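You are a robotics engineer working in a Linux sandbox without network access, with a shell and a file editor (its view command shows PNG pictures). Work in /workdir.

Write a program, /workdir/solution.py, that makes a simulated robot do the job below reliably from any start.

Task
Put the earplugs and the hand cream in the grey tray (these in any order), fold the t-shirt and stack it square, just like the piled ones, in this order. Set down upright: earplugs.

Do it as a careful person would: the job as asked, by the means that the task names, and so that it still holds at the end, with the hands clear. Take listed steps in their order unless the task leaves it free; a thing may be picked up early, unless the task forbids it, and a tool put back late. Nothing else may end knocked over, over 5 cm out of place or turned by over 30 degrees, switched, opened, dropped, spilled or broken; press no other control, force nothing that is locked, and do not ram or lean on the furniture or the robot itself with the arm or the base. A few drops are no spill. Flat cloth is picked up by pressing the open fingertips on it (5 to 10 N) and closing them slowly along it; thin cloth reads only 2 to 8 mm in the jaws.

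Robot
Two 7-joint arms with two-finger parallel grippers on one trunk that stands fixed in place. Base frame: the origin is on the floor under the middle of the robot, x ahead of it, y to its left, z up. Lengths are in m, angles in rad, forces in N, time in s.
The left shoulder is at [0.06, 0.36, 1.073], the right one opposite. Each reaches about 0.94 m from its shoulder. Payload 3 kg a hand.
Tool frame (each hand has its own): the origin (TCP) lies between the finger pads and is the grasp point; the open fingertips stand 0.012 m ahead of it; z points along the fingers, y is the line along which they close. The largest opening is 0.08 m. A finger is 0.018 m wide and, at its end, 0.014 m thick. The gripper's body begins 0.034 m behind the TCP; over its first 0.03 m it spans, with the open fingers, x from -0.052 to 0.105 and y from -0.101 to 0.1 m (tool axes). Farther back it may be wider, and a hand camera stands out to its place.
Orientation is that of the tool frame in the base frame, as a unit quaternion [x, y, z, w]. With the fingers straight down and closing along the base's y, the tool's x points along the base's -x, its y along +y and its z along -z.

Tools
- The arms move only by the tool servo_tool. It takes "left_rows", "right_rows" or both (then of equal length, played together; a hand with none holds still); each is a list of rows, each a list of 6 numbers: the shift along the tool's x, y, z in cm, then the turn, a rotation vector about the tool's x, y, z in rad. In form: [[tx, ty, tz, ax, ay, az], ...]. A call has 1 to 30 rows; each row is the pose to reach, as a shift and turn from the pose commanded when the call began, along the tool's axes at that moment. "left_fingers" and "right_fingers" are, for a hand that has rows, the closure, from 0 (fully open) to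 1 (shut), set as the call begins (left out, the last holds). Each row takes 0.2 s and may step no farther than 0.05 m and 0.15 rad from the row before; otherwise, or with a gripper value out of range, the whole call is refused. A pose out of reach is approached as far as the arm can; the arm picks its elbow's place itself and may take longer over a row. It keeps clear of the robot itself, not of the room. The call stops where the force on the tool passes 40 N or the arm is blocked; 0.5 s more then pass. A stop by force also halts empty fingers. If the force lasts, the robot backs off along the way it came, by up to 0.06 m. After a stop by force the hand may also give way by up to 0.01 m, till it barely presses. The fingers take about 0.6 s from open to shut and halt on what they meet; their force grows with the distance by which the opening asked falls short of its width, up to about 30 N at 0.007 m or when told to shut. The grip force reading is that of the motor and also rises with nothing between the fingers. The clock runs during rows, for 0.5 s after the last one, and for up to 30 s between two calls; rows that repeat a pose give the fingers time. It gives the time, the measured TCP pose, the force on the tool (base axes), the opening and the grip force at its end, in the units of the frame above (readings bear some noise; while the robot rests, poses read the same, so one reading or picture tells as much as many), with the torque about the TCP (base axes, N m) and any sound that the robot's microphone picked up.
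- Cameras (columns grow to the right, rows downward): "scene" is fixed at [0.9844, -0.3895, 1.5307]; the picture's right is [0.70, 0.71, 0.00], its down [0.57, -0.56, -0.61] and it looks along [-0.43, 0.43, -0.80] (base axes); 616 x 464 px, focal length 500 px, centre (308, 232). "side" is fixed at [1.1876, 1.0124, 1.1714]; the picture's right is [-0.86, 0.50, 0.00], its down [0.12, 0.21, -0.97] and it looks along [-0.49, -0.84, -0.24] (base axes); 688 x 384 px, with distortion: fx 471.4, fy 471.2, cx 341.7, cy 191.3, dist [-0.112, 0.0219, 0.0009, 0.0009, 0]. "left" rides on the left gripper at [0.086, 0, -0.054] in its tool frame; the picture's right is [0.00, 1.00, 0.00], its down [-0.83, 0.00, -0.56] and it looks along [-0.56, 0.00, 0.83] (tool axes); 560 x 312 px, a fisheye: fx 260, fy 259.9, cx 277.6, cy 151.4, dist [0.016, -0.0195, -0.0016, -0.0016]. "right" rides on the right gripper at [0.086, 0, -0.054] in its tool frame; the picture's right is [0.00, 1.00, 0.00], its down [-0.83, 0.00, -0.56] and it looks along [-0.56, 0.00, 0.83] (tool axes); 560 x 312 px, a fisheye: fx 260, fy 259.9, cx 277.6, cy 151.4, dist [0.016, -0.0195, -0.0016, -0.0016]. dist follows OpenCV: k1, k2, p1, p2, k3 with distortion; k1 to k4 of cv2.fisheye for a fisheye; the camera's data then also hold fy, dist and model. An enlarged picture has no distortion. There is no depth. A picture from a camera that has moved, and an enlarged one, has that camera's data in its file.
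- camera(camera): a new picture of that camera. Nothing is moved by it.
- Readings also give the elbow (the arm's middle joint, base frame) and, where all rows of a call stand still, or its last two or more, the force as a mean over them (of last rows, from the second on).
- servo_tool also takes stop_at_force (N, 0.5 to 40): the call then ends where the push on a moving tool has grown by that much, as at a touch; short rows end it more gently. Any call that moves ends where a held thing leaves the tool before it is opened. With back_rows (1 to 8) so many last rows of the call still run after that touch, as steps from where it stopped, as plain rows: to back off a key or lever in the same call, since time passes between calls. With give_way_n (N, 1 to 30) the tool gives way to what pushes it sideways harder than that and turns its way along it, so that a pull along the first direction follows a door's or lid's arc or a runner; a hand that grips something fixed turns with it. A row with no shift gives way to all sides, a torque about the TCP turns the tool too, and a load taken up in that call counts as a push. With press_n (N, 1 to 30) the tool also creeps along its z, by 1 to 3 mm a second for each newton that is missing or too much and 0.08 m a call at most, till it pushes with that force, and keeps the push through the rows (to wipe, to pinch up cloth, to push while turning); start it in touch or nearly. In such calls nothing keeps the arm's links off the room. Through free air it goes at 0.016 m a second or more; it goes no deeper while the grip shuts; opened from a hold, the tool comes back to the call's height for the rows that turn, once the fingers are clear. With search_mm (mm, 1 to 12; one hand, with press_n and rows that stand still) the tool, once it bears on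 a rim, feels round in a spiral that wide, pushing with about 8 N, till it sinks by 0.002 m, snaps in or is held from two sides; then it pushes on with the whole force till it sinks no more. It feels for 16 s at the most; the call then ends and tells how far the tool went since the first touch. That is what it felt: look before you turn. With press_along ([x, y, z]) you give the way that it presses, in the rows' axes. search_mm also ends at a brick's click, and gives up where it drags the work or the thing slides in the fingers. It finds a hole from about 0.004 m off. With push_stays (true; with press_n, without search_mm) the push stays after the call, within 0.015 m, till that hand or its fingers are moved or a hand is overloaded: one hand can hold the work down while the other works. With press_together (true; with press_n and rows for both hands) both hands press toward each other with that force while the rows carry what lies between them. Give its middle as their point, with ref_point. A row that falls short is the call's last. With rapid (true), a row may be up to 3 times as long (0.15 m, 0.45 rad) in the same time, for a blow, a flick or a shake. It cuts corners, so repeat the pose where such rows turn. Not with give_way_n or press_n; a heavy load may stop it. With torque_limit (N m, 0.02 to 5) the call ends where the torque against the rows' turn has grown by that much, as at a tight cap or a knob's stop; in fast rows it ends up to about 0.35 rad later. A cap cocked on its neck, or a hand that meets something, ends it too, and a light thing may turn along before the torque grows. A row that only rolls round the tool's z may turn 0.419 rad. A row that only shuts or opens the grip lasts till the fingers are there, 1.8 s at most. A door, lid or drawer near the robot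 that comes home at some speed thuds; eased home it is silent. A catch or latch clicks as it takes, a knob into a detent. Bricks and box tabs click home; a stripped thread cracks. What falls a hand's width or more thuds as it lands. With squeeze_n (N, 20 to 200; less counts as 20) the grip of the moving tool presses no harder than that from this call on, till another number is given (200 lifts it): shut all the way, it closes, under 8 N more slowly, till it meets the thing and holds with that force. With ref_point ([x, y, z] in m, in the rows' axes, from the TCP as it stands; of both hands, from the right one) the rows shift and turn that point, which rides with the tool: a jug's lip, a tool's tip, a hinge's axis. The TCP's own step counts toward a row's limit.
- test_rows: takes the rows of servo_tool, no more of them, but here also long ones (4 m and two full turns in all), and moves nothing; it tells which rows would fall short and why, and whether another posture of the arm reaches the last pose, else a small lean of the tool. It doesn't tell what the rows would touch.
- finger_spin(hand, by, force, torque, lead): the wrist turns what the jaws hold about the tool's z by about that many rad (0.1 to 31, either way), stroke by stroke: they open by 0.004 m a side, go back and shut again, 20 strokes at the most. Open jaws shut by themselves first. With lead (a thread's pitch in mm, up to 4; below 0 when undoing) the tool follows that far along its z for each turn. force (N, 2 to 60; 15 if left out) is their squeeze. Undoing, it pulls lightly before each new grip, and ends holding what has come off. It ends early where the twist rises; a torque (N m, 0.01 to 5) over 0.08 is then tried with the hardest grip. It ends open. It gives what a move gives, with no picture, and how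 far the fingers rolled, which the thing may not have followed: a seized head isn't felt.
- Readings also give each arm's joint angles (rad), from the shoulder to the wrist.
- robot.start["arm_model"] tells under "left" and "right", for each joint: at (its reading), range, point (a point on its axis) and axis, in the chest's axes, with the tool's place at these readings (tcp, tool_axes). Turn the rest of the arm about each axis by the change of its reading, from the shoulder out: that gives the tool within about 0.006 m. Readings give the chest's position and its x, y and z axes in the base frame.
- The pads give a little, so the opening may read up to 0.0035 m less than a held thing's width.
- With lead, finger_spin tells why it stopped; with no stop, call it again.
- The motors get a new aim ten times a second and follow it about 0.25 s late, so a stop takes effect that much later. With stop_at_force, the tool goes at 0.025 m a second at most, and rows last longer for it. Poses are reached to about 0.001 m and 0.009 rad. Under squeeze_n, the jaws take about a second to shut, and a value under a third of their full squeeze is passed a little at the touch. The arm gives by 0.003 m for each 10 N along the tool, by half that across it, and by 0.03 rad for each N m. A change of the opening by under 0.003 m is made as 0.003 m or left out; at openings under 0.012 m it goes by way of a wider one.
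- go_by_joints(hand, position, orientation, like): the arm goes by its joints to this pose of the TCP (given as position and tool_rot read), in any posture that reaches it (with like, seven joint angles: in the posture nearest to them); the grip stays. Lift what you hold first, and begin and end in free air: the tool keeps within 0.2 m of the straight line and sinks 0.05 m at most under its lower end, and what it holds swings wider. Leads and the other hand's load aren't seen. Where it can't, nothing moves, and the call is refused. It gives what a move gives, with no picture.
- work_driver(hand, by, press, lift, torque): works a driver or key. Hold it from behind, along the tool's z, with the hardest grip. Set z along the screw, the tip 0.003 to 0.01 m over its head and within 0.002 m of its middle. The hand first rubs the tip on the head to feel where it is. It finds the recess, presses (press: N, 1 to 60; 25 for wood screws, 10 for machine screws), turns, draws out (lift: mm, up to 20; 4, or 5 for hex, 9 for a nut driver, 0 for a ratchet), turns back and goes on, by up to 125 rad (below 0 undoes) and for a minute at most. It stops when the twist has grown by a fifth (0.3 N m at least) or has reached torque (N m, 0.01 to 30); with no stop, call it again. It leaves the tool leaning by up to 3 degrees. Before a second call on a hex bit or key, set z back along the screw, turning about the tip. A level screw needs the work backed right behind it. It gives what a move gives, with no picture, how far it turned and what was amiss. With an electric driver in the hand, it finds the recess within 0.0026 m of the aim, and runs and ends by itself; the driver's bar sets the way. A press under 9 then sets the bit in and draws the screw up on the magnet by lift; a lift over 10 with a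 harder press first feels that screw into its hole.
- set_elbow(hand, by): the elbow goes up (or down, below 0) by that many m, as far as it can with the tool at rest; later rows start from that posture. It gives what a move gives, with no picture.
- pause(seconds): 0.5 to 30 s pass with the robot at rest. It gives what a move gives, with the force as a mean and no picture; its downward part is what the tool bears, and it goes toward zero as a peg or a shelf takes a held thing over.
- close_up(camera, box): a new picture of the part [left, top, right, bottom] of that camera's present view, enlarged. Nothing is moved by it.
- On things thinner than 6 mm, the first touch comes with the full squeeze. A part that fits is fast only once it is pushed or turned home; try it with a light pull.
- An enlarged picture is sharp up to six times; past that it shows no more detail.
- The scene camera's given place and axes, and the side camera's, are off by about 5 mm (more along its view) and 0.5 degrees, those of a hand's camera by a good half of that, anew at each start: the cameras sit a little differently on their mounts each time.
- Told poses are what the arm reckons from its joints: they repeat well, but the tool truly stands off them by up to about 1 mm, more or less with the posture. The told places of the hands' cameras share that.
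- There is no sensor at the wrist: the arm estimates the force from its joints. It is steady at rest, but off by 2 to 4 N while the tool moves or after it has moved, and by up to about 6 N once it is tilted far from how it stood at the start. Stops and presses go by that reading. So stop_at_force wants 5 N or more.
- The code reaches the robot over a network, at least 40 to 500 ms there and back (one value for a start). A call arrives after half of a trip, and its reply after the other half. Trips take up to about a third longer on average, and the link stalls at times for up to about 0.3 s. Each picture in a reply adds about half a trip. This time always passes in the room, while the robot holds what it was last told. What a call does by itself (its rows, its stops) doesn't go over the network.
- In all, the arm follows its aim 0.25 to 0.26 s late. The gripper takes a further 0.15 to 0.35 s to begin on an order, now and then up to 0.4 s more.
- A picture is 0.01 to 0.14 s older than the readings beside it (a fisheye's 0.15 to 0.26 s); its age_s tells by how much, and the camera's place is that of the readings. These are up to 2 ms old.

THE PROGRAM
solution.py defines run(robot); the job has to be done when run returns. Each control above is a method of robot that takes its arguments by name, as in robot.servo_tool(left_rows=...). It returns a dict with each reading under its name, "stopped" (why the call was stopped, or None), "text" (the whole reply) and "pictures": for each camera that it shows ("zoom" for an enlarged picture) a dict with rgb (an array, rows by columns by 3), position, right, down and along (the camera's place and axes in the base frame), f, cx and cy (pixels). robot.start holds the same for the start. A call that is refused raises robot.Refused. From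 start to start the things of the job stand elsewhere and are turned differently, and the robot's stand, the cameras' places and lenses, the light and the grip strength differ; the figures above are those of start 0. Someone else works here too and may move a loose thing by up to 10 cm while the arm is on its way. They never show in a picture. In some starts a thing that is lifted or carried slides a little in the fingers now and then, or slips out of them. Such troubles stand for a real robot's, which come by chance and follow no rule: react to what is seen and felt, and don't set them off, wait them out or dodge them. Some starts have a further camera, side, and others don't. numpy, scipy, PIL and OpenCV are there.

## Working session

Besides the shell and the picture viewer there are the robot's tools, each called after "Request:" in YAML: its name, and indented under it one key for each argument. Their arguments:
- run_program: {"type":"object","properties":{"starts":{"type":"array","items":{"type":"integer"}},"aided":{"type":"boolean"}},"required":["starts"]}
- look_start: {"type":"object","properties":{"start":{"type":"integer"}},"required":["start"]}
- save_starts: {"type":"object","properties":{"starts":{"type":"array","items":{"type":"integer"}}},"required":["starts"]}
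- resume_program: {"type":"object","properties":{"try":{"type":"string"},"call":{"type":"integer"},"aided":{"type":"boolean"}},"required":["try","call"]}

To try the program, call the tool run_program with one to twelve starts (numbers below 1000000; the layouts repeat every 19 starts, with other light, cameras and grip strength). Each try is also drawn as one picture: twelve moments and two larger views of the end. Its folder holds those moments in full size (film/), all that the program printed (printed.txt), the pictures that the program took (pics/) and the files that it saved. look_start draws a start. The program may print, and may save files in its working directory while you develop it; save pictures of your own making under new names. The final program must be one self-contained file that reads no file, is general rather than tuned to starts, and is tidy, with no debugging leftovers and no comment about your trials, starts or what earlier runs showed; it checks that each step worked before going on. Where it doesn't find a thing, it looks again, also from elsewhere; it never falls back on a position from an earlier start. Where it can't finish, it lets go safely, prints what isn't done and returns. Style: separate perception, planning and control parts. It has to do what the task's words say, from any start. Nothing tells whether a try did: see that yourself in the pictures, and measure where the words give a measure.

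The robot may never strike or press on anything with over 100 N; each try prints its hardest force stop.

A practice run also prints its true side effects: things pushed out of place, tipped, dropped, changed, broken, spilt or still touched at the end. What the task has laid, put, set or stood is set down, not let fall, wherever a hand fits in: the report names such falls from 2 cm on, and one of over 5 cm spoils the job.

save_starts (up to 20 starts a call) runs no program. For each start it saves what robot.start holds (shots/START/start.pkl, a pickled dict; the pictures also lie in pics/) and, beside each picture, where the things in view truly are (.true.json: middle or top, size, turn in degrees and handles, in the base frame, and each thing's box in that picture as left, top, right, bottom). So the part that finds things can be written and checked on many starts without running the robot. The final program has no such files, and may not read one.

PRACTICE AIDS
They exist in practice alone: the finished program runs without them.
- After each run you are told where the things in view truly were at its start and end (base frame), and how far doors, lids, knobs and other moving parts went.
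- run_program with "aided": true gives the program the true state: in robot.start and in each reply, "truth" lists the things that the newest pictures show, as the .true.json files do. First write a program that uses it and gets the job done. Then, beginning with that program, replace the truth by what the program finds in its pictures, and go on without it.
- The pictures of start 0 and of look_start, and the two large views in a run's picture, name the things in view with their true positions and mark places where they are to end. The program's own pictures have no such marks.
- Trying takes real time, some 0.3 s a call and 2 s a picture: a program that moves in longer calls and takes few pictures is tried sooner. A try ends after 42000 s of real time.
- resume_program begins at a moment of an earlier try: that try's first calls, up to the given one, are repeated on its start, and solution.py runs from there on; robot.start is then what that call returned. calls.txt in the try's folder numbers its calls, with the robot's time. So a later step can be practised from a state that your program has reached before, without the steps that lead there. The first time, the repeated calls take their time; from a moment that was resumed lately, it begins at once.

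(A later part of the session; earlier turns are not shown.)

```bash
cd /workdir && wc -l src/*.py && cat src/a_base.py src/b_see.py
```

```text
   90 src/a_base.py
  411 src/b_see.py
  202 src/c_plan.py
  116 src/d_ctl.py
  418 src/e_job.py
 1237 total
"""Put two jars into a tray, then fold a t-shirt and stack it on a pile of folded ones.

The shirt is spread by its cuffs, turned over by its hem, folded in half by its shoulders and
folded in thirds as it is laid on the pile. That takes both hands and a clear table, so the tray
is slid aside and the pile is slid within reach of both arms; both are put back afterwards.

Lengths are in metres, in the base frame; angles on the table are in degrees from x towards y.
"""
from collections import namedtuple

import cv2
import numpy as np
from scipy.optimize import least_squares
from scipy.spatial.transform import Rotation

HANDS = ("left", "right")
SHOULDER = {"left": np.array([0.06, 0.36, 1.073]), "right": np.array([0.06, -0.36, 1.073])}
FINGERTIP = 0.012
FULL_OPENING = 0.08

Pose = namedtuple("Pose", "point axes")
Place = namedtuple("Place", "centre angle")
Bench = namedtuple("Bench", "z front left")
Jar = namedtuple("Jar", "name colour bands radius height grip slot turn must_stand")
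Lie = namedtuple("Lie", "centre angle tip")
Box = namedtuple("Box", "place length width")
Outline = namedtuple("Outline", "map find_ends reaches tolerance notch")
Corner = namedtuple("Corner", "point turn inward index")
Swing = namedtuple("Swing", "rows pace poses")

# bands: heights between which the side is coloured; grip: height of the grasp;
# slot: preferred place along the tray; turn: the hand's yaw against the tray when setting down.
JARS = (Jar("hand cream", "green", ((0.002, 0.030),), 0.026, 0.030,
            grip=0.022, slot=-0.015, turn=-90, must_stand=False),
        Jar("earplugs", "orange", ((0.005, 0.017), (0.026, 0.034), (0.039, 0.047)), 0.0225, 0.047,
            grip=0.037, slot=0.046, turn=0, must_stand=True))
TRAY_LENGTH, TRAY_WIDTH, TRAY_HEIGHT, TRAY_WALL = 0.167, 0.096, 0.025, 0.004
ROUGH_BENCH_HEIGHT = 0.74
ROUGH_PILE_HEIGHT = 0.035


class Trouble(Exception):
    """A step did not work."""


# ------------------------------------------------------------------------------------ geometry

def unit(angle):
    angle = np.radians(angle)
    return np.stack([np.cos(angle), np.sin(angle)], -1)


def heading(vector):
    vector = np.asarray(vector)
    return np.degrees(np.arctan2(vector[..., 1], vector[..., 0]))


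def wrap(angle, period=360):
    return (angle + period / 2) % period - period / 2


def cross(a, b):
    return a[..., 0] * b[..., 1] - a[..., 1] * b[..., 0]


def distance(a, b):
    return np.linalg.norm(np.subtract(a, b), axis=-1)


def lifted(xy, z):
    xy = np.asarray(xy, float)
    return np.concatenate([xy, np.full(xy.shape[:-1] + (1,), z)], -1)


def spot(place, along, across):
    """The point that lies so far along and to the left of a place."""
    along, across = np.asarray(along)[..., None], np.asarray(across)[..., None]
    return place.centre + along * unit(place.angle) + across * unit(place.angle + 90)


def local(place, points):
    """The inverse of spot: distances along and to the left."""
    offset = np.asarray(points) - place.centre
    return offset @ unit(place.angle), offset @ unit(place.angle + 90)


def rectangle(place, length, width):
    return spot(place, np.array([1, -1, -1, 1]) * length / 2, np.array([1, 1, -1, -1]) * width / 2)


# ---------------------------------------------------------------------------------- perception

class Picture:
    """A hand camera's picture, as maps that are positive where a colour shows."""

    def __init__(self, data, opening, z, mount_shift=(0, 0, 0)):
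        self.data = data
        self.axes = np.array([data["right"], data["down"], data["along"]], float)
        self.eye = data["position"] + np.asarray(mount_shift) @ self.axes
        rgb = data["rgb"].astype(np.float32) + 3
        self.maps = {"seen": self._clear_view(opening).astype(np.float32), "rgb": rgb}
        table = self.sample("rgb", lifted(Grid((0.56, 1.1), (-0.9, 0.5), 0.01).points, z)).reshape(-1, 3)
        table = table[np.isfinite(table[:, 0])]
        if len(table) < 20:
            table = rgb.reshape(-1, 3)
        white = np.median(table[table.sum(1) >= np.percentile(table.sum(1), 70)], 0)
        red, green, blue = np.moveaxis(rgb / white, -1, 0)
        self.maps["blue"] = np.minimum(blue - 1.45 * red, blue - 1.1 * green)
        self.maps["orange"] = np.minimum.reduce([red - 1.12 * green, red - 1.22 * blue, 3 * green - red])
        self.maps["green"] = np.minimum(green - 1.35 * red, green - 1.2 * blue)
        self.maps["light"] = (red + green + blue) / 3

    def _clear_view(self, opening):
        """The pixels that lie inside the lens circle and are not hidden by the fingers."""
        data = self.data
        rows, columns = np.indices(data["rgb"].shape[:2])
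        u, v = (columns - data["cx"]) / data["f"], (rows - data["cy"]) / data["f"]
        between_fingers = (abs(u) < 4 * opening - 0.06) & (v < 0.48)
        return (np.hypot(u, v) < 1.04) & ((v < 0.2) | between_fingers) & (rows > 0)

    def pixels(self, points):
        data = self.data
        x, y, z = np.moveaxis((points - self.eye) @ self.axes.T, -1, 0)
        radius = np.hypot(x, y) + 1e-9
        angle = np.minimum(np.arctan2(radius, z), 1.3)
        scale = angle * np.polyval([*data["dist"][::-1], 1], angle ** 2) / radius
        return data["cx"] + data["f"] * x * scale, data["cy"] + data["fy"] * y * scale

    def sample(self, name, points):
        """A map's values at a two-dimensional array of points; nan where they are out of view."""
        u, v = (c.astype(np.float32) for c in self.pixels(points))
        values = cv2.remap(self.maps[name].astype(np.float32), u, v, cv2.INTER_LINEAR)
        values[cv2.remap(self.maps["seen"], u, v, cv2.INTER_LINEAR) < 0.99] = np.nan
        return values

    def shadow(self, points, z):
        """Where points appear on the level plane at height z."""
        offset = points - self.eye
        return (self.eye + offset * (z - self.eye[2]) / offset[..., 2:])[..., :2]


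class Grid:
    """A raster over a part of the table, with x along its rows and y down its columns."""

    def __init__(self, xs, ys, cell):
        self.origin, self.cell = np.array([xs[0], ys[0]]), cell
        self.points = np.stack(np.meshgrid(np.arange(*xs, cell), np.arange(*ys, cell)), -1)
        self.x, self.y = self.points[..., 0], self.points[..., 1]

    @classmethod
    def around(cls, centre, reach, cell):
        return cls((centre[0] - reach, centre[0] + reach), (centre[1] - reach, centre[1] + reach), cell)

    def view(self, pictures, name, z):
        """A map seen from above; the nearest camera counts most."""
        total, weights = 0, 1e-12
        for picture in pictures:
            values = picture.sample(name, lifted(self.points, z))
            weight = np.isfinite(values) * np.exp(-distance(self.points, picture.eye[:2]) / 0.06)
            total, weights = total + weight * np.nan_to_num(values), weights + weight
        return np.where(weights > 1e-11, total / weights, np.nan)

    def hull(self, points):
        """The mask of the points' convex hull."""
        corners = cv2.convexHull(np.round((points - self.origin) / self.cell * 16).astype(np.int32))
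        return cv2.fillConvexPoly(np.zeros(self.x.shape, np.uint8), corners, 1, shift=4) > 0

    def _disc(self, size):
        return cv2.getStructuringElement(cv2.MORPH_ELLIPSE, (int(size / self.cell) | 1,) * 2)

    def opened(self, mask, size):
        return cv2.morphologyEx(mask.astype(np.uint8), cv2.MORPH_OPEN, self._disc(size)) > 0

    def grown(self, mask, by):
        return cv2.dilate(mask.astype(np.uint8), self._disc(2 * by)) > 0

    def outlines(self, mask, least_area):
        """The anticlockwise outlines of a mask's patches, largest first."""
        found = cv2.findContours(mask.astype(np.uint8), cv2.RETR_EXTERNAL, cv2.CHAIN_APPROX_NONE)[0]
        found = [self.origin + self.cell * contour[::-1, 0] for contour in found]
        return sorted((line for line in found if area(line) > least_area), key=area, reverse=True)


def area(outline):
    return cross(outline, np.roll(outline, -1, 0)).sum() / 2


def bounding_box(outline):
    centre, (length, width), angle = cv2.minAreaRect(outline.astype(np.float32))
    if width > length:
        length, width, angle = width, length, angle + 90
    return Box(Place(np.array(centre), wrap(angle, 180)), length, width)


def climb(score, start, steps, rounds=5):
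    """The parameters near start with the best score, by a search with halving steps."""
    best, top = np.array(start, float), score(start)
    moves = np.vstack([np.diag(steps), -np.diag(steps)])
    for _ in range(rounds):
        for _ in range(20):
            scores = [score(best + move) for move in moves]
            if max(scores) <= top:
                break
            best, top = best + moves[np.argmax(scores)], max(scores)
        moves = moves / 2
    return best


def find_mount_shift(picture, tool):
    """How far the camera sits from its told place, in its own axes, going by the open pads."""
    pads = tool.point + np.array([[0.0007, side * FULL_OPENING / 2, 0.0176] for side in (-1, 1)]) @ tool.axes.T
    value = picture.data["rgb"].max(2).astype(np.float32)
    value /= np.percentile(value[100:200], 90)
    seen = []
    for side, u, v in zip((-1, 1), *picture.pixels(pads)):
        left, top = int(u) - 55 + 12 * side, int(v) - 25
        window = cv2.resize(value[top:top + 80, left:left + 110], None, fx=4, fy=4)
        dark = cv2.morphologyEx((window < 0.33).astype(np.uint8), cv2.MORPH_OPEN, np.ones((25, 25), np.uint8))
        count, labels, stats, _ = cv2.connectedComponentsWithStats(dark)
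        if count < 2:
            return None
        pad = labels == 1 + np.argmax(stats[1:, cv2.CC_STAT_AREA])
        inner = np.flatnonzero(pad.any(0))[0 if side > 0 else -1]
        tip = np.median(pad.take(inner + side * np.arange(50, 90, 4), 1, mode="clip").argmax(0))
        seen.append([left + inner / 4, top + tip / 4])

    def misfit(shift):
        return np.transpose(picture.pixels(pads - shift @ picture.axes)).ravel() - np.ravel(seen)

    fit = least_squares(misfit, np.zeros(3), x_scale=0.001)
    return fit.x if abs(fit.fun).max() < 1.5 and np.linalg.norm(fit.x) < 0.015 else None


def find_bench(pictures, z):
    """The table's front and left edges: long straight steps from its bright top to the floor."""
    grid = Grid((0.4, 0.85), (-0.3, 0.9), 0.002)
    light = grid.view(pictures, "light", z)
    rise = np.nan_to_num(light[:, 4:] - light[:, :-4]).clip(-0.15, 0.15).mean(0)
    front = grid.x[0, 2 + middle_of_peak(rise)]
    fall = np.nan_to_num(light[:-4] - light[4:]).clip(-0.15, 0.15)[:, grid.x[0] > front].mean(1)
    left = grid.y[2 + middle_of_peak(fall), 0]
    return Bench(z, front, left) if min(rise.max(), fall.max()) > 0.04 else None


def middle_of_peak(values):
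    return np.argmax(np.convolve(values, [1, 2, 3, 2, 1], "same"))


def bench_grid(bench, cell):
    return Grid((bench.front + 0.004, 1.1), (-1.05, bench.left - 0.004), cell)


def find_bare_spot(pictures, bench):
    """The bare spot near the left arm that lies farthest from every thing on the table."""
    grid = bench_grid(bench, 0.005)
    taken = grid.opened(~(grid.view(pictures, "light", bench.z) > 0.8), 0.015)
    room = cv2.distanceTransform((~taken).astype(np.uint8), cv2.DIST_L2, 3) * grid.cell
    handy = (grid.x > bench.front + 0.03) & (grid.y < bench.left - 0.03)
    handy &= distance(grid.points, SHOULDER["left"][:2]) < 0.76
    return grid.points.reshape(-1, 2)[np.argmax(room * handy)]


def jar_skin(jar):
    """Points on the coloured parts of a jar, from its middle, and their normals scaled by area."""
    cell = 0.002
    around = unit(np.arange(0, 360, np.degrees(cell / jar.radius)))
    heights = np.concatenate([np.arange(low + cell / 2, high, cell) for low, high in jar.bands])
    lid = Grid.around((0, 0), jar.radius, cell).points.reshape(-1, 2)
    lid = lid[distance(lid, 0) < jar.radius]
    points = np.vstack([lifted(lid, jar.height), *(lifted(jar.radius * around, height) for height in heights)])
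    normals = np.vstack([lifted(0 * lid, 1), *[lifted(around, 0)] * len(heights)])
    return points - [0, 0, jar.height / 2], normals * cell ** 2


def find_jar(picture, bench, jar):
    """How a jar lies, or None: it is tipped by 0, 90 or 180 degrees, its lid toward the angle."""
    grid, middle = bench_grid(bench, 0.002), bench.z + jar.height / 2
    behind = picture.shadow(lifted(grid.points, middle), bench.z)
    on_bench = (behind[..., 0] > bench.front) & (behind[..., 1] < bench.left - 0.01)
    mask = grid.grown(grid.opened((grid.view([picture], jar.colour, middle) > 0.01) & on_bench, 0.004), 0.006)
    boxes = [bounding_box(patch) for patch in grid.outlines(mask, jar.radius ** 2)]
    boxes = [box for box in boxes if box.width > 0.018 and box.length < 0.16]
    points, normals = jar_skin(jar)

    def agreement(tip, x, y, angle=0):
        """How much of the jar's colour would show where it is seen, and how much in all."""
        turn = Rotation.from_euler("yz", (tip, angle), degrees=True).as_matrix()
        skin = points @ turn.T + (x, y, bench.z + jar.radius if tip == 90 else middle)
        sight = picture.eye - skin
        shown = ((normals @ turn.T * sight).sum(1) / distance(sight, 0) ** 3).clip(0)
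        return shown @ np.nan_to_num(picture.sample(jar.colour, skin[None])[0] / 0.12).clip(-1, 1), shown.sum()

    def fit(tip, *start):
        return tip, *climb(lambda place: agreement(tip, *place)[0], start, [0.006, 0.006, 12][:len(start)], 4)

    for centre in (box.place.centre for box in boxes[:2]):
        best = fit(0, *centre)
        if jar.must_stand and np.divide(*agreement(*best)) < 0.75:
            fits = [best, *(fit(90, *centre, angle) for angle in range(0, 360, 45)),
                    *(fit(180, *centre + 0.01 * unit(angle)) for angle in range(0, 360, 90))]
            best = max(fits, key=lambda lie: agreement(*lie)[0])
        note("jar", jar.name, np.array(best), np.divide(*agreement(*best)))
        if np.divide(*agreement(*best)) > 0.25:
            return Lie(np.array(best[1:3]), wrap(best[3]) if best[0] == 90 else 0, best[0])
    return None


def fit_box(picture, guess, kind, foot, top, resize=False):
    """Fit a box that stands between two heights to its outline; also gives the share that fits."""
    (centre, angle), length, width = guess
    for reach in kind.reaches:
        offsets = np.arange(-reach, reach, 0.001)
        slopes, misses, in_view = [], [], 0
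        for side, (depth, span) in enumerate([(length, width), (width, length)] * 2):
            edge = Place(centre + unit(angle + 90 * side) * depth / 2, angle + 90 * side)
            stations = np.linspace(-0.42, 0.42, 19)
            stations = span * stations[abs(stations) >= kind.notch * (side == 0)]
            faces_camera = local(edge, picture.eye[:2])[0] > 0
            points = lifted(spot(edge, offsets[None], stations[:, None]), foot if faces_camera else top)
            for station, profile in zip(stations, picture.sample(kind.map, points)):
                in_view += np.isfinite(profile[abs(offsets) < 0.006]).all()
                ends = kind.find_ends(profile)
                if len(ends):
                    slopes.append([*unit(edge.angle), -station, resize * (1 - side % 2) / 2, resize * (side % 2) / 2])
                    misses.append(min(offsets[ends] + 0.0005, key=abs))
        if len(misses) < 18:
            return guess, 0
        slopes, misses, weights = np.array(slopes), np.array(misses), np.ones(len(misses))
        for _ in range(15):
            change = np.linalg.solve(slopes.T * weights @ slopes + 1e-6 * np.eye(5), slopes.T * weights @ misses)
            weights = 1 / (1 + ((slopes @ change - misses) / kind.tolerance) ** 2)
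        centre, angle = centre + change[:2], angle + np.degrees(change[2])
        length, width = length + change[3], width + change[4]
    return Box(Place(centre, angle), length, width), (weights > 0.3).sum() / max(in_view, 32)


def best_fit(picture, guesses, kind, foot, top):
    """The best of the fits from several guesses, or None if none is good."""
    best, best_share = None, 0.55
    for guess in guesses:
        box, share = fit_box(picture, guess, kind, foot, top)
        if share > best_share:
            best, best_share = box, share
        if share > 0.8:
            break
    return best


def variations(box, shift):
    centre, angle = box.place
    changes = [(0, 0), (0, 20), (0, -20)] + [(shift * unit(way), 0) for way in (0, 90, 180, 270)]
    return [box._replace(place=Place(centre + move, angle + turn)) for move, turn in changes]


def cloth_ends(blue):
    """Where cloth gives way to something else along a profile."""
    return [i for i in np.flatnonzero((blue[:-1] > 0) & (blue[1:] <= 0))
            if (blue[max(i - 8, 0):i] > 0).all() and not (blue[i + 1:i + 8] > 0).any()]


def wall_ends(light):
    """Where a dark wall gives way to the table along a profile."""
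    step = np.nan_to_num((light[5:] - light[:-5]) * (light[:-5] < 0.8 * light[5:]) * (light[5:] > 0.55))
    return [np.argmax(step) + 2] if step.max() > 0.1 else []


PILE_OUTLINE = Outline("blue", cloth_ends, reaches=(0.07, 0.045, 0.03, 0.02), tolerance=0.004, notch=0.28)
TRAY_OUTLINE = Outline("light", wall_ends, reaches=(0.035, 0.02, 0.01), tolerance=0.002, notch=0)


def find_tray(picture, bench):
    """The tray's place, or None."""
    grid = bench_grid(bench, 0.002)
    coloured = np.any([grid.view([picture], name, bench.z) > 0 for name in ("blue", "orange", "green")], 0)
    dark = (grid.view([picture], "light", bench.z) < 0.58) & ~grid.grown(grid.opened(coloured, 0.006), 0.01)
    guesses = [guess for patch in grid.outlines(grid.grown(dark, 0.006), 0.004)[:3]
               for guess in variations(Box(bounding_box(patch).place, TRAY_LENGTH, TRAY_WIDTH), 0.03)]
    tray = best_fit(picture, guesses, TRAY_OUTLINE, bench.z, bench.z + TRAY_HEIGHT)
    return tray and tray.place._replace(angle=wrap(tray.place.angle, 180))


def cloth_outlines(pictures, bench, height, grid=None, pile=None):
    """The outlines of the blue cloth, seen at a height above the table, without the pile."""
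    grid = grid or Grid((bench.front - 0.05, 1.15), (-1.05, 0.6), 0.002)
    mask = grid.view(pictures, "blue", bench.z + height) > 0
    if pile:
        top = lifted(rectangle(pile.place, pile.length + 0.04, pile.width + 0.02), bench.z + ROUGH_PILE_HEIGHT)
        seen = [picture.shadow(top, bench.z + height) for picture in pictures[-1:]]
        mask &= ~grid.hull(np.vstack([top[:, :2], *seen]))
    return grid.outlines(grid.opened(mask, 2.5 * grid.cell), 0.01)


def follow_pile(picture, bench, guess, height=ROUGH_PILE_HEIGHT):
    """A pile of known size near where it is expected, or None."""
    return best_fit(picture, variations(guess, 0.07), PILE_OUTLINE, bench.z + 0.008, bench.z + height)


def find_pile(picture, bench):
    """The pile: the patch of cloth that fills a rectangle. Its angle points to the collar."""
    for outline in cloth_outlines([picture], bench, ROUGH_PILE_HEIGHT):
        place, length, width = bounding_box(outline)
        if area(outline) > 0.85 * length * width and 0.2 < width and length < 0.45:
            along, across = local(place, outline)
            middle = along[abs(across) < 0.02]
            if middle.max() + middle.min() > 0:
                place = place._replace(angle=wrap(place.angle + 180))
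            pile, share = fit_box(picture, Box(place, length, width), PILE_OUTLINE,
                                  bench.z + 0.008, bench.z + ROUGH_PILE_HEIGHT, resize=True)
            if share > 0.6:
                return pile
    return None


def evenly(outline, spacing=0.002):
    """An outline, lightly smoothed, with evenly spaced points."""
    smooth = np.mean([np.roll(outline, shift, 0) for shift in range(-2, 3)], 0)
    closed = np.vstack([smooth, smooth[:1]])
    way = np.r_[0, np.cumsum(distance(closed[1:], closed[:-1]))]
    stations = np.arange(0, way[-1], spacing)
    return np.stack([np.interp(stations, way, closed[:, axis]) for axis in (0, 1)], -1)


def corners(line, scale, least_turn):
    """The convex corners of an evenly spaced outline, judged over legs of the given length."""
    leg = max(2, round(scale / distance(line[0], line[1])))
    before, after = line - np.roll(line, leg, 0), np.roll(line, -leg, 0) - line
    turn = wrap(heading(after) - heading(before))
    peak = np.max([np.roll(turn, shift) for shift in range(-leg, leg + 1)], 0)
    return [Corner(line[i], turn[i], heading(before[i]) + turn[i] / 2 + 90, i)
            for i in np.flatnonzero((turn >= peak) & (turn > least_turn))]


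def corner_pairs(line, found, shortest, longest):
    """Pairs of corners on the side facing the robot, with the outline's depth between them."""
    for left in found:
        for right in found:
            span = right.point - left.point
            if shortest < np.linalg.norm(span) < longest and abs(wrap(heading(span) + 90)) < 30:
                place = Place((left.point + right.point) / 2, wrap(heading(span) + 90))
                between = np.roll(line, -left.index, 0)[:(right.index - left.index) % len(line)]
                yield place, np.linalg.norm(span), local(place, between)[0]


def find_cuffs(outline):
    """The two cuffs of the dropped shirt: the corner nearest to the robot and the one beside it."""
    line = evenly(outline, 0.001)
    blunt = corners(line, 0.03, 55)
    if not blunt:
        return None
    first = min(blunt, key=lambda corner: corner.point[0])
    beside = [corner for corner in corners(line, 0.009, 30) if 0.07 < distance(corner.point, first.point) < 0.16]
    if not beside:
        return None
    return sorted([first, max(beside, key=lambda corner: corner.turn)], key=lambda corner: -corner.point[1])


def find_hem(outline):
    """The straight edge that faces the robot: the place of its middle and its length."""
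    line = evenly(outline)
    edges = [(place, length) for place, length, depth in corner_pairs(line, corners(line, 0.04, 50), 0.38, 0.56)
             if abs(depth).max() < 0.025]
    return min(edges, key=lambda edge: edge[0].centre[0], default=None)


def find_collar(outline):
    """The place midway between the collar's two tips, with the angle that points down the shirt."""
    line = evenly(outline)
    necks = [place for place, _, depth in corner_pairs(line, corners(line, 0.02, 25), 0.12, 0.19)
             if 0.007 < depth.max() < 0.06 and depth.min() > -0.006]
    return min(necks, key=lambda place: place.centre[0], default=None)


def extent(outline, place, across, band=0.006):
    """How far along a place the outline begins and ends at a distance to its left."""
    along, side = local(place, outline)
    along = along[abs(side - across) < band]
    return (along.min(), along.max()) if len(along) else (np.nan, np.nan)


def find_laid_hem(pictures, bench, y):
    """How far ahead the hem lies while the hands hold the rest of the shirt above it."""
    grid = Grid((bench.front - 0.04, 0.7), (y - 0.2, y + 0.2), 0.002)
    blue = grid.view(pictures, "blue", bench.z + 0.004)
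    ends = [np.flatnonzero((row[:-1] <= 0) & (row[1:] > 0)) for row in blue]
    ends = [grid.x[0, found[-1]] for found in ends if len(found)]
    hem = np.median(ends) if len(ends) > 20 else bench.front
    return hem if hem > bench.front + 0.004 else bench.front - 0.02


def find_print(pictures, outline, z):
    """The place of the white lettering on the shirt's chest, or None."""
    grid = Grid.around(outline.mean(0), 0.25, 0.002)
    inside = ~grid.grown(~grid.hull(outline), 0.035)
    white = grid.opened(grid.view(pictures, "light", z) > 0.75, 0.004) & inside
    patches = grid.outlines(grid.grown(white, 0.01), 0.004)
    if not patches:
        return None
    place = bounding_box(patches[0]).place
    return place._replace(angle=wrap(place.angle + 90, 180))
```

```bash
cd /workdir && cat src/c_plan.py src/d_ctl.py
```

```text
# ------------------------------------------------------------------------------------ planning

EASY_STRETCH, FULL_STRETCH = 0.69, 0.705
MIDDLE_YAW = {"left": -55, "right": 55}
PILE_GYRATION = (0.125, 0.145, 0.165)
PUSH_CREEP = 0.25
EASY_JOINTS = [0, 0.3, 0, 1.8, 0, 1.2, 0]


def tool_axes(angles):
    """The axes of a hand from its lean about x and y and its yaw, in radians."""
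    turn = Rotation.from_rotvec([*angles[:2], 0]) * Rotation.from_euler("z", angles[2])
    return turn.as_matrix() @ np.diag([-1.0, 1, -1])


def tool_angles(hand, axes):
    """The inverse of tool_axes, with the yaw counted the way round that this wrist can turn."""
    lean = np.arccos(np.clip(-axes[2, 2], -1, 1)) * unit(heading(axes[:, 2]) - 90)
    yaw = heading(tool_axes([*lean, 0]).T @ axes[:, 0] * [1, -1, 1])
    return np.append(lean, np.radians(wrap(yaw - MIDDLE_YAW[hand]) + MIDDLE_YAW[hand]))


def pose(xy, z, yaw=0, tilt=0, toward=None):
    """A hand pointing down, turned by yaw, its fingers leaning by tilt toward a heading."""
    lean = tilt * unit((yaw if toward is None else toward) - 90)
    return Pose(lifted(xy, z), tool_axes(np.radians([*lean, yaw])))


def shifted(start, by):
    return Pose(start.point + by, start.axes)


def raised(start, by):
    return shifted(start, (0, 0, by))


def stretch(hand, target):
    """The distance from the shoulder to the wrist's centre at a pose."""
    flange = target.point - 0.2104 * target.axes[:, 2] - SHOULDER[hand]
    axial = flange @ target.axes[:, 2]
    return np.hypot(axial, np.linalg.norm(flange - axial * target.axes[:, 2]) - 0.088)


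def reaching(hand, xy, z, yaw=None, tilt=0, limit=EASY_STRETCH):
    """A pose that leans away from the shoulder by tilt, or as much more as it takes to get there."""
    outward = heading(xy - SHOULDER[hand][:2])
    poses = [pose(xy, z, outward if yaw is None else yaw, lean, outward) for lean in range(tilt, 90, 2)]
    stretches = np.array([stretch(hand, target) for target in poses])
    return poses[np.argmax(stretches <= max(limit, stretches.min() + 0.002))]


def abreast(x, y, z, half_span, tilt=0, yaws=(-90, 90)):
    """Both hands side by side, as when they hold up a cloth."""
    return {hand: reaching(hand, np.array([x, y + side * half_span]), z, yaw, tilt)
            for hand, side, yaw in zip(HANDS, (1, -1), yaws)}


def in_line(middle, angle, z, half_span, tilt=0):
    """Both hands on a line; the angle points from the right hand to the left one."""
    return {"left": reaching("left", middle + half_span * unit(angle), z, angle - 180, tilt, 0.70),
            "right": reaching("right", middle - half_span * unit(angle), z, angle, tilt, 0.70)}


def fingertips_at(target, gap):
    """The pose that has the lower edge of its fingertips a gap above the target's point."""
    lean = np.arccos(np.clip(-target.axes[2, 2], -1, 1))
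    height = FINGERTIP * np.cos(lean) + 0.009 * np.sin(lean)
    return shifted(target, np.append(-FINGERTIP * target.axes[:2, 2], gap + height))


def plan_tracks(starts, legs, step):
    """The poses of each hand, row by row. A leg is a Swing or just the poses to go to."""
    paces = {"even": lambda s: s, "soft": lambda s: (1 - np.cos(np.pi * s)) / 2,
             "start": lambda s: 1 - np.cos(np.pi * s / 2), "stop": lambda s: np.sin(np.pi * s / 2)}
    legs = [leg if isinstance(leg, Swing) else Swing(None, "even", leg) for leg in legs]
    tracks = {hand: [starts[hand]] for hand in HANDS if any(hand in leg.poses for leg in legs)}
    for rows, pace, poses in legs:
        ends = {hand: np.array([[*point, *tool_angles(hand, axes)] for point, axes in (track[-1], poses.get(hand, track[-1]))])
                for hand, track in tracks.items()}
        rows = rows or 1 + int(max(max(distance(a[:3], b[:3]) / step, distance(a[3:], b[3:]) / 0.14) for a, b in ends.values()))
        for hand, (start, end) in ends.items():
            way = start + np.outer(paces[pace](np.arange(1, rows + 1) / rows), end - start)
            tracks[hand] += [Pose(row[:3], tool_axes(row[3:])) for row in way]
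    return tracks


def in_tray(jar, centre, tray):
    along, across = local(tray, centre)
    return abs(along) < TRAY_LENGTH / 2 - jar.radius + 0.01 and abs(across) < TRAY_WIDTH / 2 - jar.radius + 0.01


def plan_slot(jar, tray, other, other_centre):
    """The place in the tray where a jar and the fingers fit, with the hand's yaw as its angle."""
    along, across = Grid((-0.052, 0.053), (-0.016, 0.017), 0.002).points.reshape(-1, 2).T
    fingers = 0.02 if jar.turn else 0
    other_along, other_across = local(tray, other_centre)
    room = np.min([TRAY_LENGTH / 2 - TRAY_WALL - abs(along) - jar.radius - fingers,
                   TRAY_WIDTH / 2 - TRAY_WALL - abs(across) - jar.radius,
                   np.hypot((abs(along - other_along) - fingers).clip(0), across - other_across) - jar.radius - other.radius], 0)
    best = np.argmax(room.clip(None, 0.011) - 0.02 * np.hypot(along - jar.slot, across))
    return Place(spot(tray, along[best], across[best]), tray.angle + jar.turn)


def plan_jar_move(centre, slot, z, obstacles):
    """The poses to take a standing jar and to set it down, with the open fingers well clear."""
    best, best_cost = None, np.inf
    for yaw in range(-135, 76, 15):
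        for tilt in range(0, 31, 5):
            poses = pose(centre, z, yaw, tilt), pose(slot.centre, z, slot.angle, tilt)
            if max(stretch("left", target) for target in poses) <= FULL_STRETCH:
                fingers = centre + np.outer([-0.05, 0.05], unit(yaw + 90))
                room = distance(obstacles[:, None], fingers).min(initial=0.035)
                cost = tilt / 1500 + abs(yaw - slot.angle) / 30000 - room
                if cost < best_cost:
                    best, best_cost = poses, cost
                break
    return best


def plan_tray_hold(tray, jars):
    """The point of a long wall, as distances along and across the tray, that is clear of the jars."""
    def cost(point):
        inner_finger = spot(tray, point[0], point[1] / 2)
        room = min(distance(inner_finger, place.centre) - jar.radius for jar, place in jars.items())
        return 0.02 * (point[0] - point[1]) - min(room, 0.02)

    return min(((along, side * (TRAY_WIDTH - TRAY_WALL) / 2) for along in np.linspace(-0.062, 0.02, 9) for side in (1, -1)), key=cost)


def misplacement(place, goal):
    """How far a place is from a goal, with 6 degrees counting as much as a centimetre."""
    return max(distance(place.centre, goal.centre), abs(wrap(place.angle - goal.angle)) / 600)


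def plan_drag(pile, goal, bench, left_limit):
    """Where to press on the pile and the curve to drag that point along, as places of the finger.

    The pile turns about the finger as a trailer does. Curves are tried for several spreads of its
    friction, and the shortest one that ends at the goal's angle for all of them is taken.
    """
    start = pile.place
    pins = np.array([(0, 0)] + [(0.11 * size * a, 0.08 * size * b) for size in (0.3, 0.6, 1)
                                for a in (-1, 0, 1) for b in (-1, 0, 1) if a or b])
    bends = Grid((-0.36, 0.37), (-0.36, 0.37), 0.04).points.reshape(-1, 2)
    pins, bends = np.repeat(pins, len(bends), 0), np.tile(bends, (len(pins), 1))
    first, last = spot(start, *pins.T), spot(goal, *pins.T)
    s = np.linspace(0, 1, 25)[:, None, None]
    curves = first + s * (last - first) + 2 * s * (1 - s) * bends
    arm, bearing = np.linalg.norm(pins, axis=1), heading(pins)
    angles = [np.full((len(PILE_GYRATION), len(pins)), float(start.angle))]
    for step in np.diff(curves, axis=0):
        lever = arm[:, None] * unit(angles[-1] + bearing)
        angles.append(angles[-1] + np.degrees(cross(lever, step) / (np.square(PILE_GYRATION)[:, None] + arm ** 2)))
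    miss = np.mean(wrap(angles[-1] - goal.angle) ** 2, 0)
    angles = np.array(angles)[:, 1]
    centres = curves - arm[:, None] * unit(angles + bearing)
    sweep = centres[..., 1] + abs(unit(angles)[..., ::-1]) @ [pile.length / 2, pile.width / 2]
    excess = [distance(curves, SHOULDER["right"][:2]) - 0.785,
              bench.front + 0.03 - curves[..., 0],
              min(bench.front + 0.07, start.centre[0]) - centres[..., 0],
              min(start.centre[1], goal.centre[1]) - 0.1 - centres[..., 1],
              sweep - np.maximum(left_limit, np.maximum(sweep[0], sweep[-1]))]
    length = distance(curves[1:], curves[:-1]).sum(0)
    best = np.argmin(miss / 36 + length / 0.12 + arm / 0.2 + 400 * np.clip(excess, 0, None).max(1).sum(0))
    count = int(length[best] / 0.02) + 3
    way = np.r_[0, np.cumsum(distance(curves[1:, best], curves[:-1, best]))] + 1e-6 * np.arange(len(s))
    x, y, angle = (np.interp(np.linspace(0, way[-1], count), way, values)
                   for values in (*curves[:, best].T, angles[:, best]))
    return [Place(np.array(point), turn - angle.mean()) for *point, turn in zip(x, y, angle)]


def plan_push(pile, goal, way):
    """The places that two fingers pass as they push the pile by its rim, and where it stops.

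    The way is the push's angle to the pile: 0 from its lower end, -90 from its left side. The pile
    follows like a cart. How sharply it turns is set by the fingers' offset from its middle and by
    the slant of their push, which also makes them creep along the rim.
    """
    depth, breadth = (pile.width, pile.length) if way else (pile.length, pile.width)

    def course(offset, first_slant, last_slant, length, steps=16):
        slants = np.linspace(first_slant, last_slant, steps)
        offsets = offset + PUSH_CREEP * np.r_[0, np.cumsum(slants)] * length / steps
        turns = np.degrees(-(offsets[1:] + slants * depth / 2) / PILE_GYRATION[1] ** 2 * length / steps)
        angles = pile.place.angle + way + np.r_[0, np.cumsum(turns)]
        headings = angles[1:] - turns / 2
        moves = (unit(headings) + slants[:, None] * unit(headings + 90)) * length / steps
        places = Place(pile.place.centre + np.cumsum(np.vstack([[0, 0], moves]), 0), angles)
        return Place(spot(places, -depth / 2 - 0.012, offsets), angles), Place(places.centre[-1], angles[-1] - way)

    def misfit(plan):
        fingers, end = course(*plan)
        overreach = max(distance(fingers.centre, SHOULDER["right"][:2]).max() - 0.78, 0)
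        return [*(end.centre - goal.centre) / 0.01, wrap(end.angle - goal.angle) / 8, overreach / 0.002,
                *plan[:3] / [0.15, 0.5, 0.5]]

    most = np.array([breadth / 2 - 0.08, 0.4, 0.4, 0.5])
    plan = least_squares(misfit, [0, 0, 0, 0.1], bounds=(most * [-1, -1, -1, 0], most), x_scale=most).x
    fingers, end = course(*plan, int(plan[3] / 0.015) + 2)
    return [Place(*place) for place in zip(*fingers)], end


# ------------------------------------------------------------------------------------- control

class Arms:
    """Moves the two hands and keeps the latest readings."""

    def __init__(self, robot):
        self.robot, self.reading = robot, robot.start

    def pose(self, hand):
        return Pose(np.array(self.reading[hand + "_position"], float),
                    Rotation.from_quat(self.reading[hand + "_tool_rot"]).as_matrix())

    def opening(self, hand):
        return self.reading[hand + "_opening"]

    def load(self, hand):
        return self.reading[hand + "_ft_force"][2]

    def _servo(self, rows, openings, options):
        call = {hand + "_rows": hand_rows for hand, hand_rows in rows.items()}
        call.update({hand + "_fingers": float(np.clip(1 - opening / FULL_OPENING, 0, 1))
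                     for hand, opening in (openings or {}).items() if hand in rows})
        try:
            self.reading = self.robot.servo_tool(**call, **options)
        except self.robot.Refused as refusal:
            raise Trouble(f"a move was refused: {refusal}") from refusal
        return self.reading["stopped"]

    def move(self, *legs, openings=None, step=0.048, **options):
        """Follow the legs. Tells whether a touch that was felt for ended the move."""
        tracks = plan_tracks({hand: self.pose(hand) for hand in HANDS}, legs, step)
        for first in range(0, len(next(iter(tracks.values()))) - 1, 30):
            rows = {}
            for hand, track in tracks.items():
                base = track[first]
                rows[hand] = [[*(100 * (point - base.point) @ base.axes).tolist(),
                               *Rotation.from_matrix(base.axes.T @ axes).as_rotvec().tolist()]
                              for point, axes in track[first + 1:first + 31]]
            rapid = any(distance(a.point, b.point) > 0.0495 or Rotation.from_matrix(a.axes.T @ b.axes).magnitude() > 0.148
                        for track in tracks.values() for a, b in zip(track[first:first + 30], track[first + 1:]))
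            stopped = self._servo(rows, openings, dict(options, rapid=True) if rapid else options)
            if stopped and "stop_at_force" in options:
                return True
            if stopped:
                raise Trouble(f"a move was stopped: {stopped}")
        for hand, track in tracks.items():
            if distance(self.pose(hand).point, track[-1].point) > 0.03:
                raise Trouble(f"the {hand} hand did not get where it should")
        return False

    def unwind(self, hand):
        """Bring the elbow back above the arm if it has swung aside. The hand must be in free air."""
        if abs(self.reading[hand + "_joint angles"][2]) > 0.45:
            try:
                self.reading = self.robot.go_by_joints(hand=hand, position=self.reading[hand + "_position"],
                                                       orientation=self.reading[hand + "_tool_rot"], like=EASY_JOINTS)
            except self.robot.Refused:
                self.reading = self.robot.set_elbow(hand=hand, by=0.3)

    def stay(self, hands, rows=1, openings=None, **options):
        self._servo({hand: [[0.0] * 6] * rows for hand in hands}, openings, options)

    def set_fingers(self, hands, opening, **options):
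        self.stay(hands, openings={hand: opening for hand in hands}, **options)

    def rise(self, hands, by):
        self.move({hand: raised(self.pose(hand), by) for hand in hands})

    def lower(self, hand, z, slack=0.008):
        """Go straight down to a height or a touch. Tells whether the hand came that near to the height."""
        for force in (5, 9):
            here = self.pose(hand)
            self.move({hand: raised(here, z - here.point[2])}, step=0.005, stop_at_force=force)
            if self.pose(hand).point[2] < z + slack:
                return True
        return False

    def release(self, hands, opening, away=(0, 0, 0.08)):
        self.set_fingers(hands, opening)
        self.move({hand: shifted(self.pose(hand), away) for hand in hands})

    def touch_down(self, hands, force):
        """Creep down until each hand presses on what lies under it."""
        for _ in range(8):
            self.stay(hands, 3, press_n=force)
            if min(self.load(hand) for hand in hands) > force - 2.5:
                return
        raise Trouble("nothing was felt under the fingers")

    def pinch(self, targets, opening=0.04, thickness=0.004, force=7):
        """Press the open fingertips on cloth at the targets and close them along it."""
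        contacts = {hand: fingertips_at(target, thickness) for hand, target in targets.items()}
        self.move(*({hand: raised(contact, gap) for hand, contact in contacts.items()} for gap in (0.05, 0.016, 0.005, 0)),
                  openings={hand: opening for hand in targets})
        self.touch_down(list(targets), force)
        self.set_fingers(list(targets), 0, press_n=force, squeeze_n=200)

    def drag(self, hand, places, top):
        """Press on a thing whose top is about that high and slide it. Tells the height felt."""
        start = pose(places[0].centre, top + FINGERTIP, places[0].angle)
        self.move(*({hand: raised(start, gap)} for gap in (0.07, 0.025, 0.01)), openings={hand: 0.02})
        self.touch_down([hand], 6)
        z = self.pose(hand).point[2]
        self.move(*({hand: pose(place.centre, z, place.angle)} for place in places[1:]), press_n=10)
        self.rise([hand], 0.08)
        return z - FINGERTIP

    def push(self, hand, places, z):
        """Push a thing along the table with the open fingers, their tips just above the height z."""
        places = [places[0]._replace(centre=spot(places[0], back, 0)) for back in (-0.04, -0.022, -0.008)] + places
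        poses = [fingertips_at(pose(place.centre, z, place.angle, 4), 0.003) for place in places]
        self.move(*({hand: raised(poses[0], gap)} for gap in (0.1, 0.02, 0)), openings={hand: FULL_OPENING})
        self.move(*({hand: target} for target in poses[1:]))
        back = shifted(poses[-1], np.append(-0.035 * unit(places[-1].angle), 0.005))
        self.move({hand: back}, {hand: raised(back, 0.1)})
```

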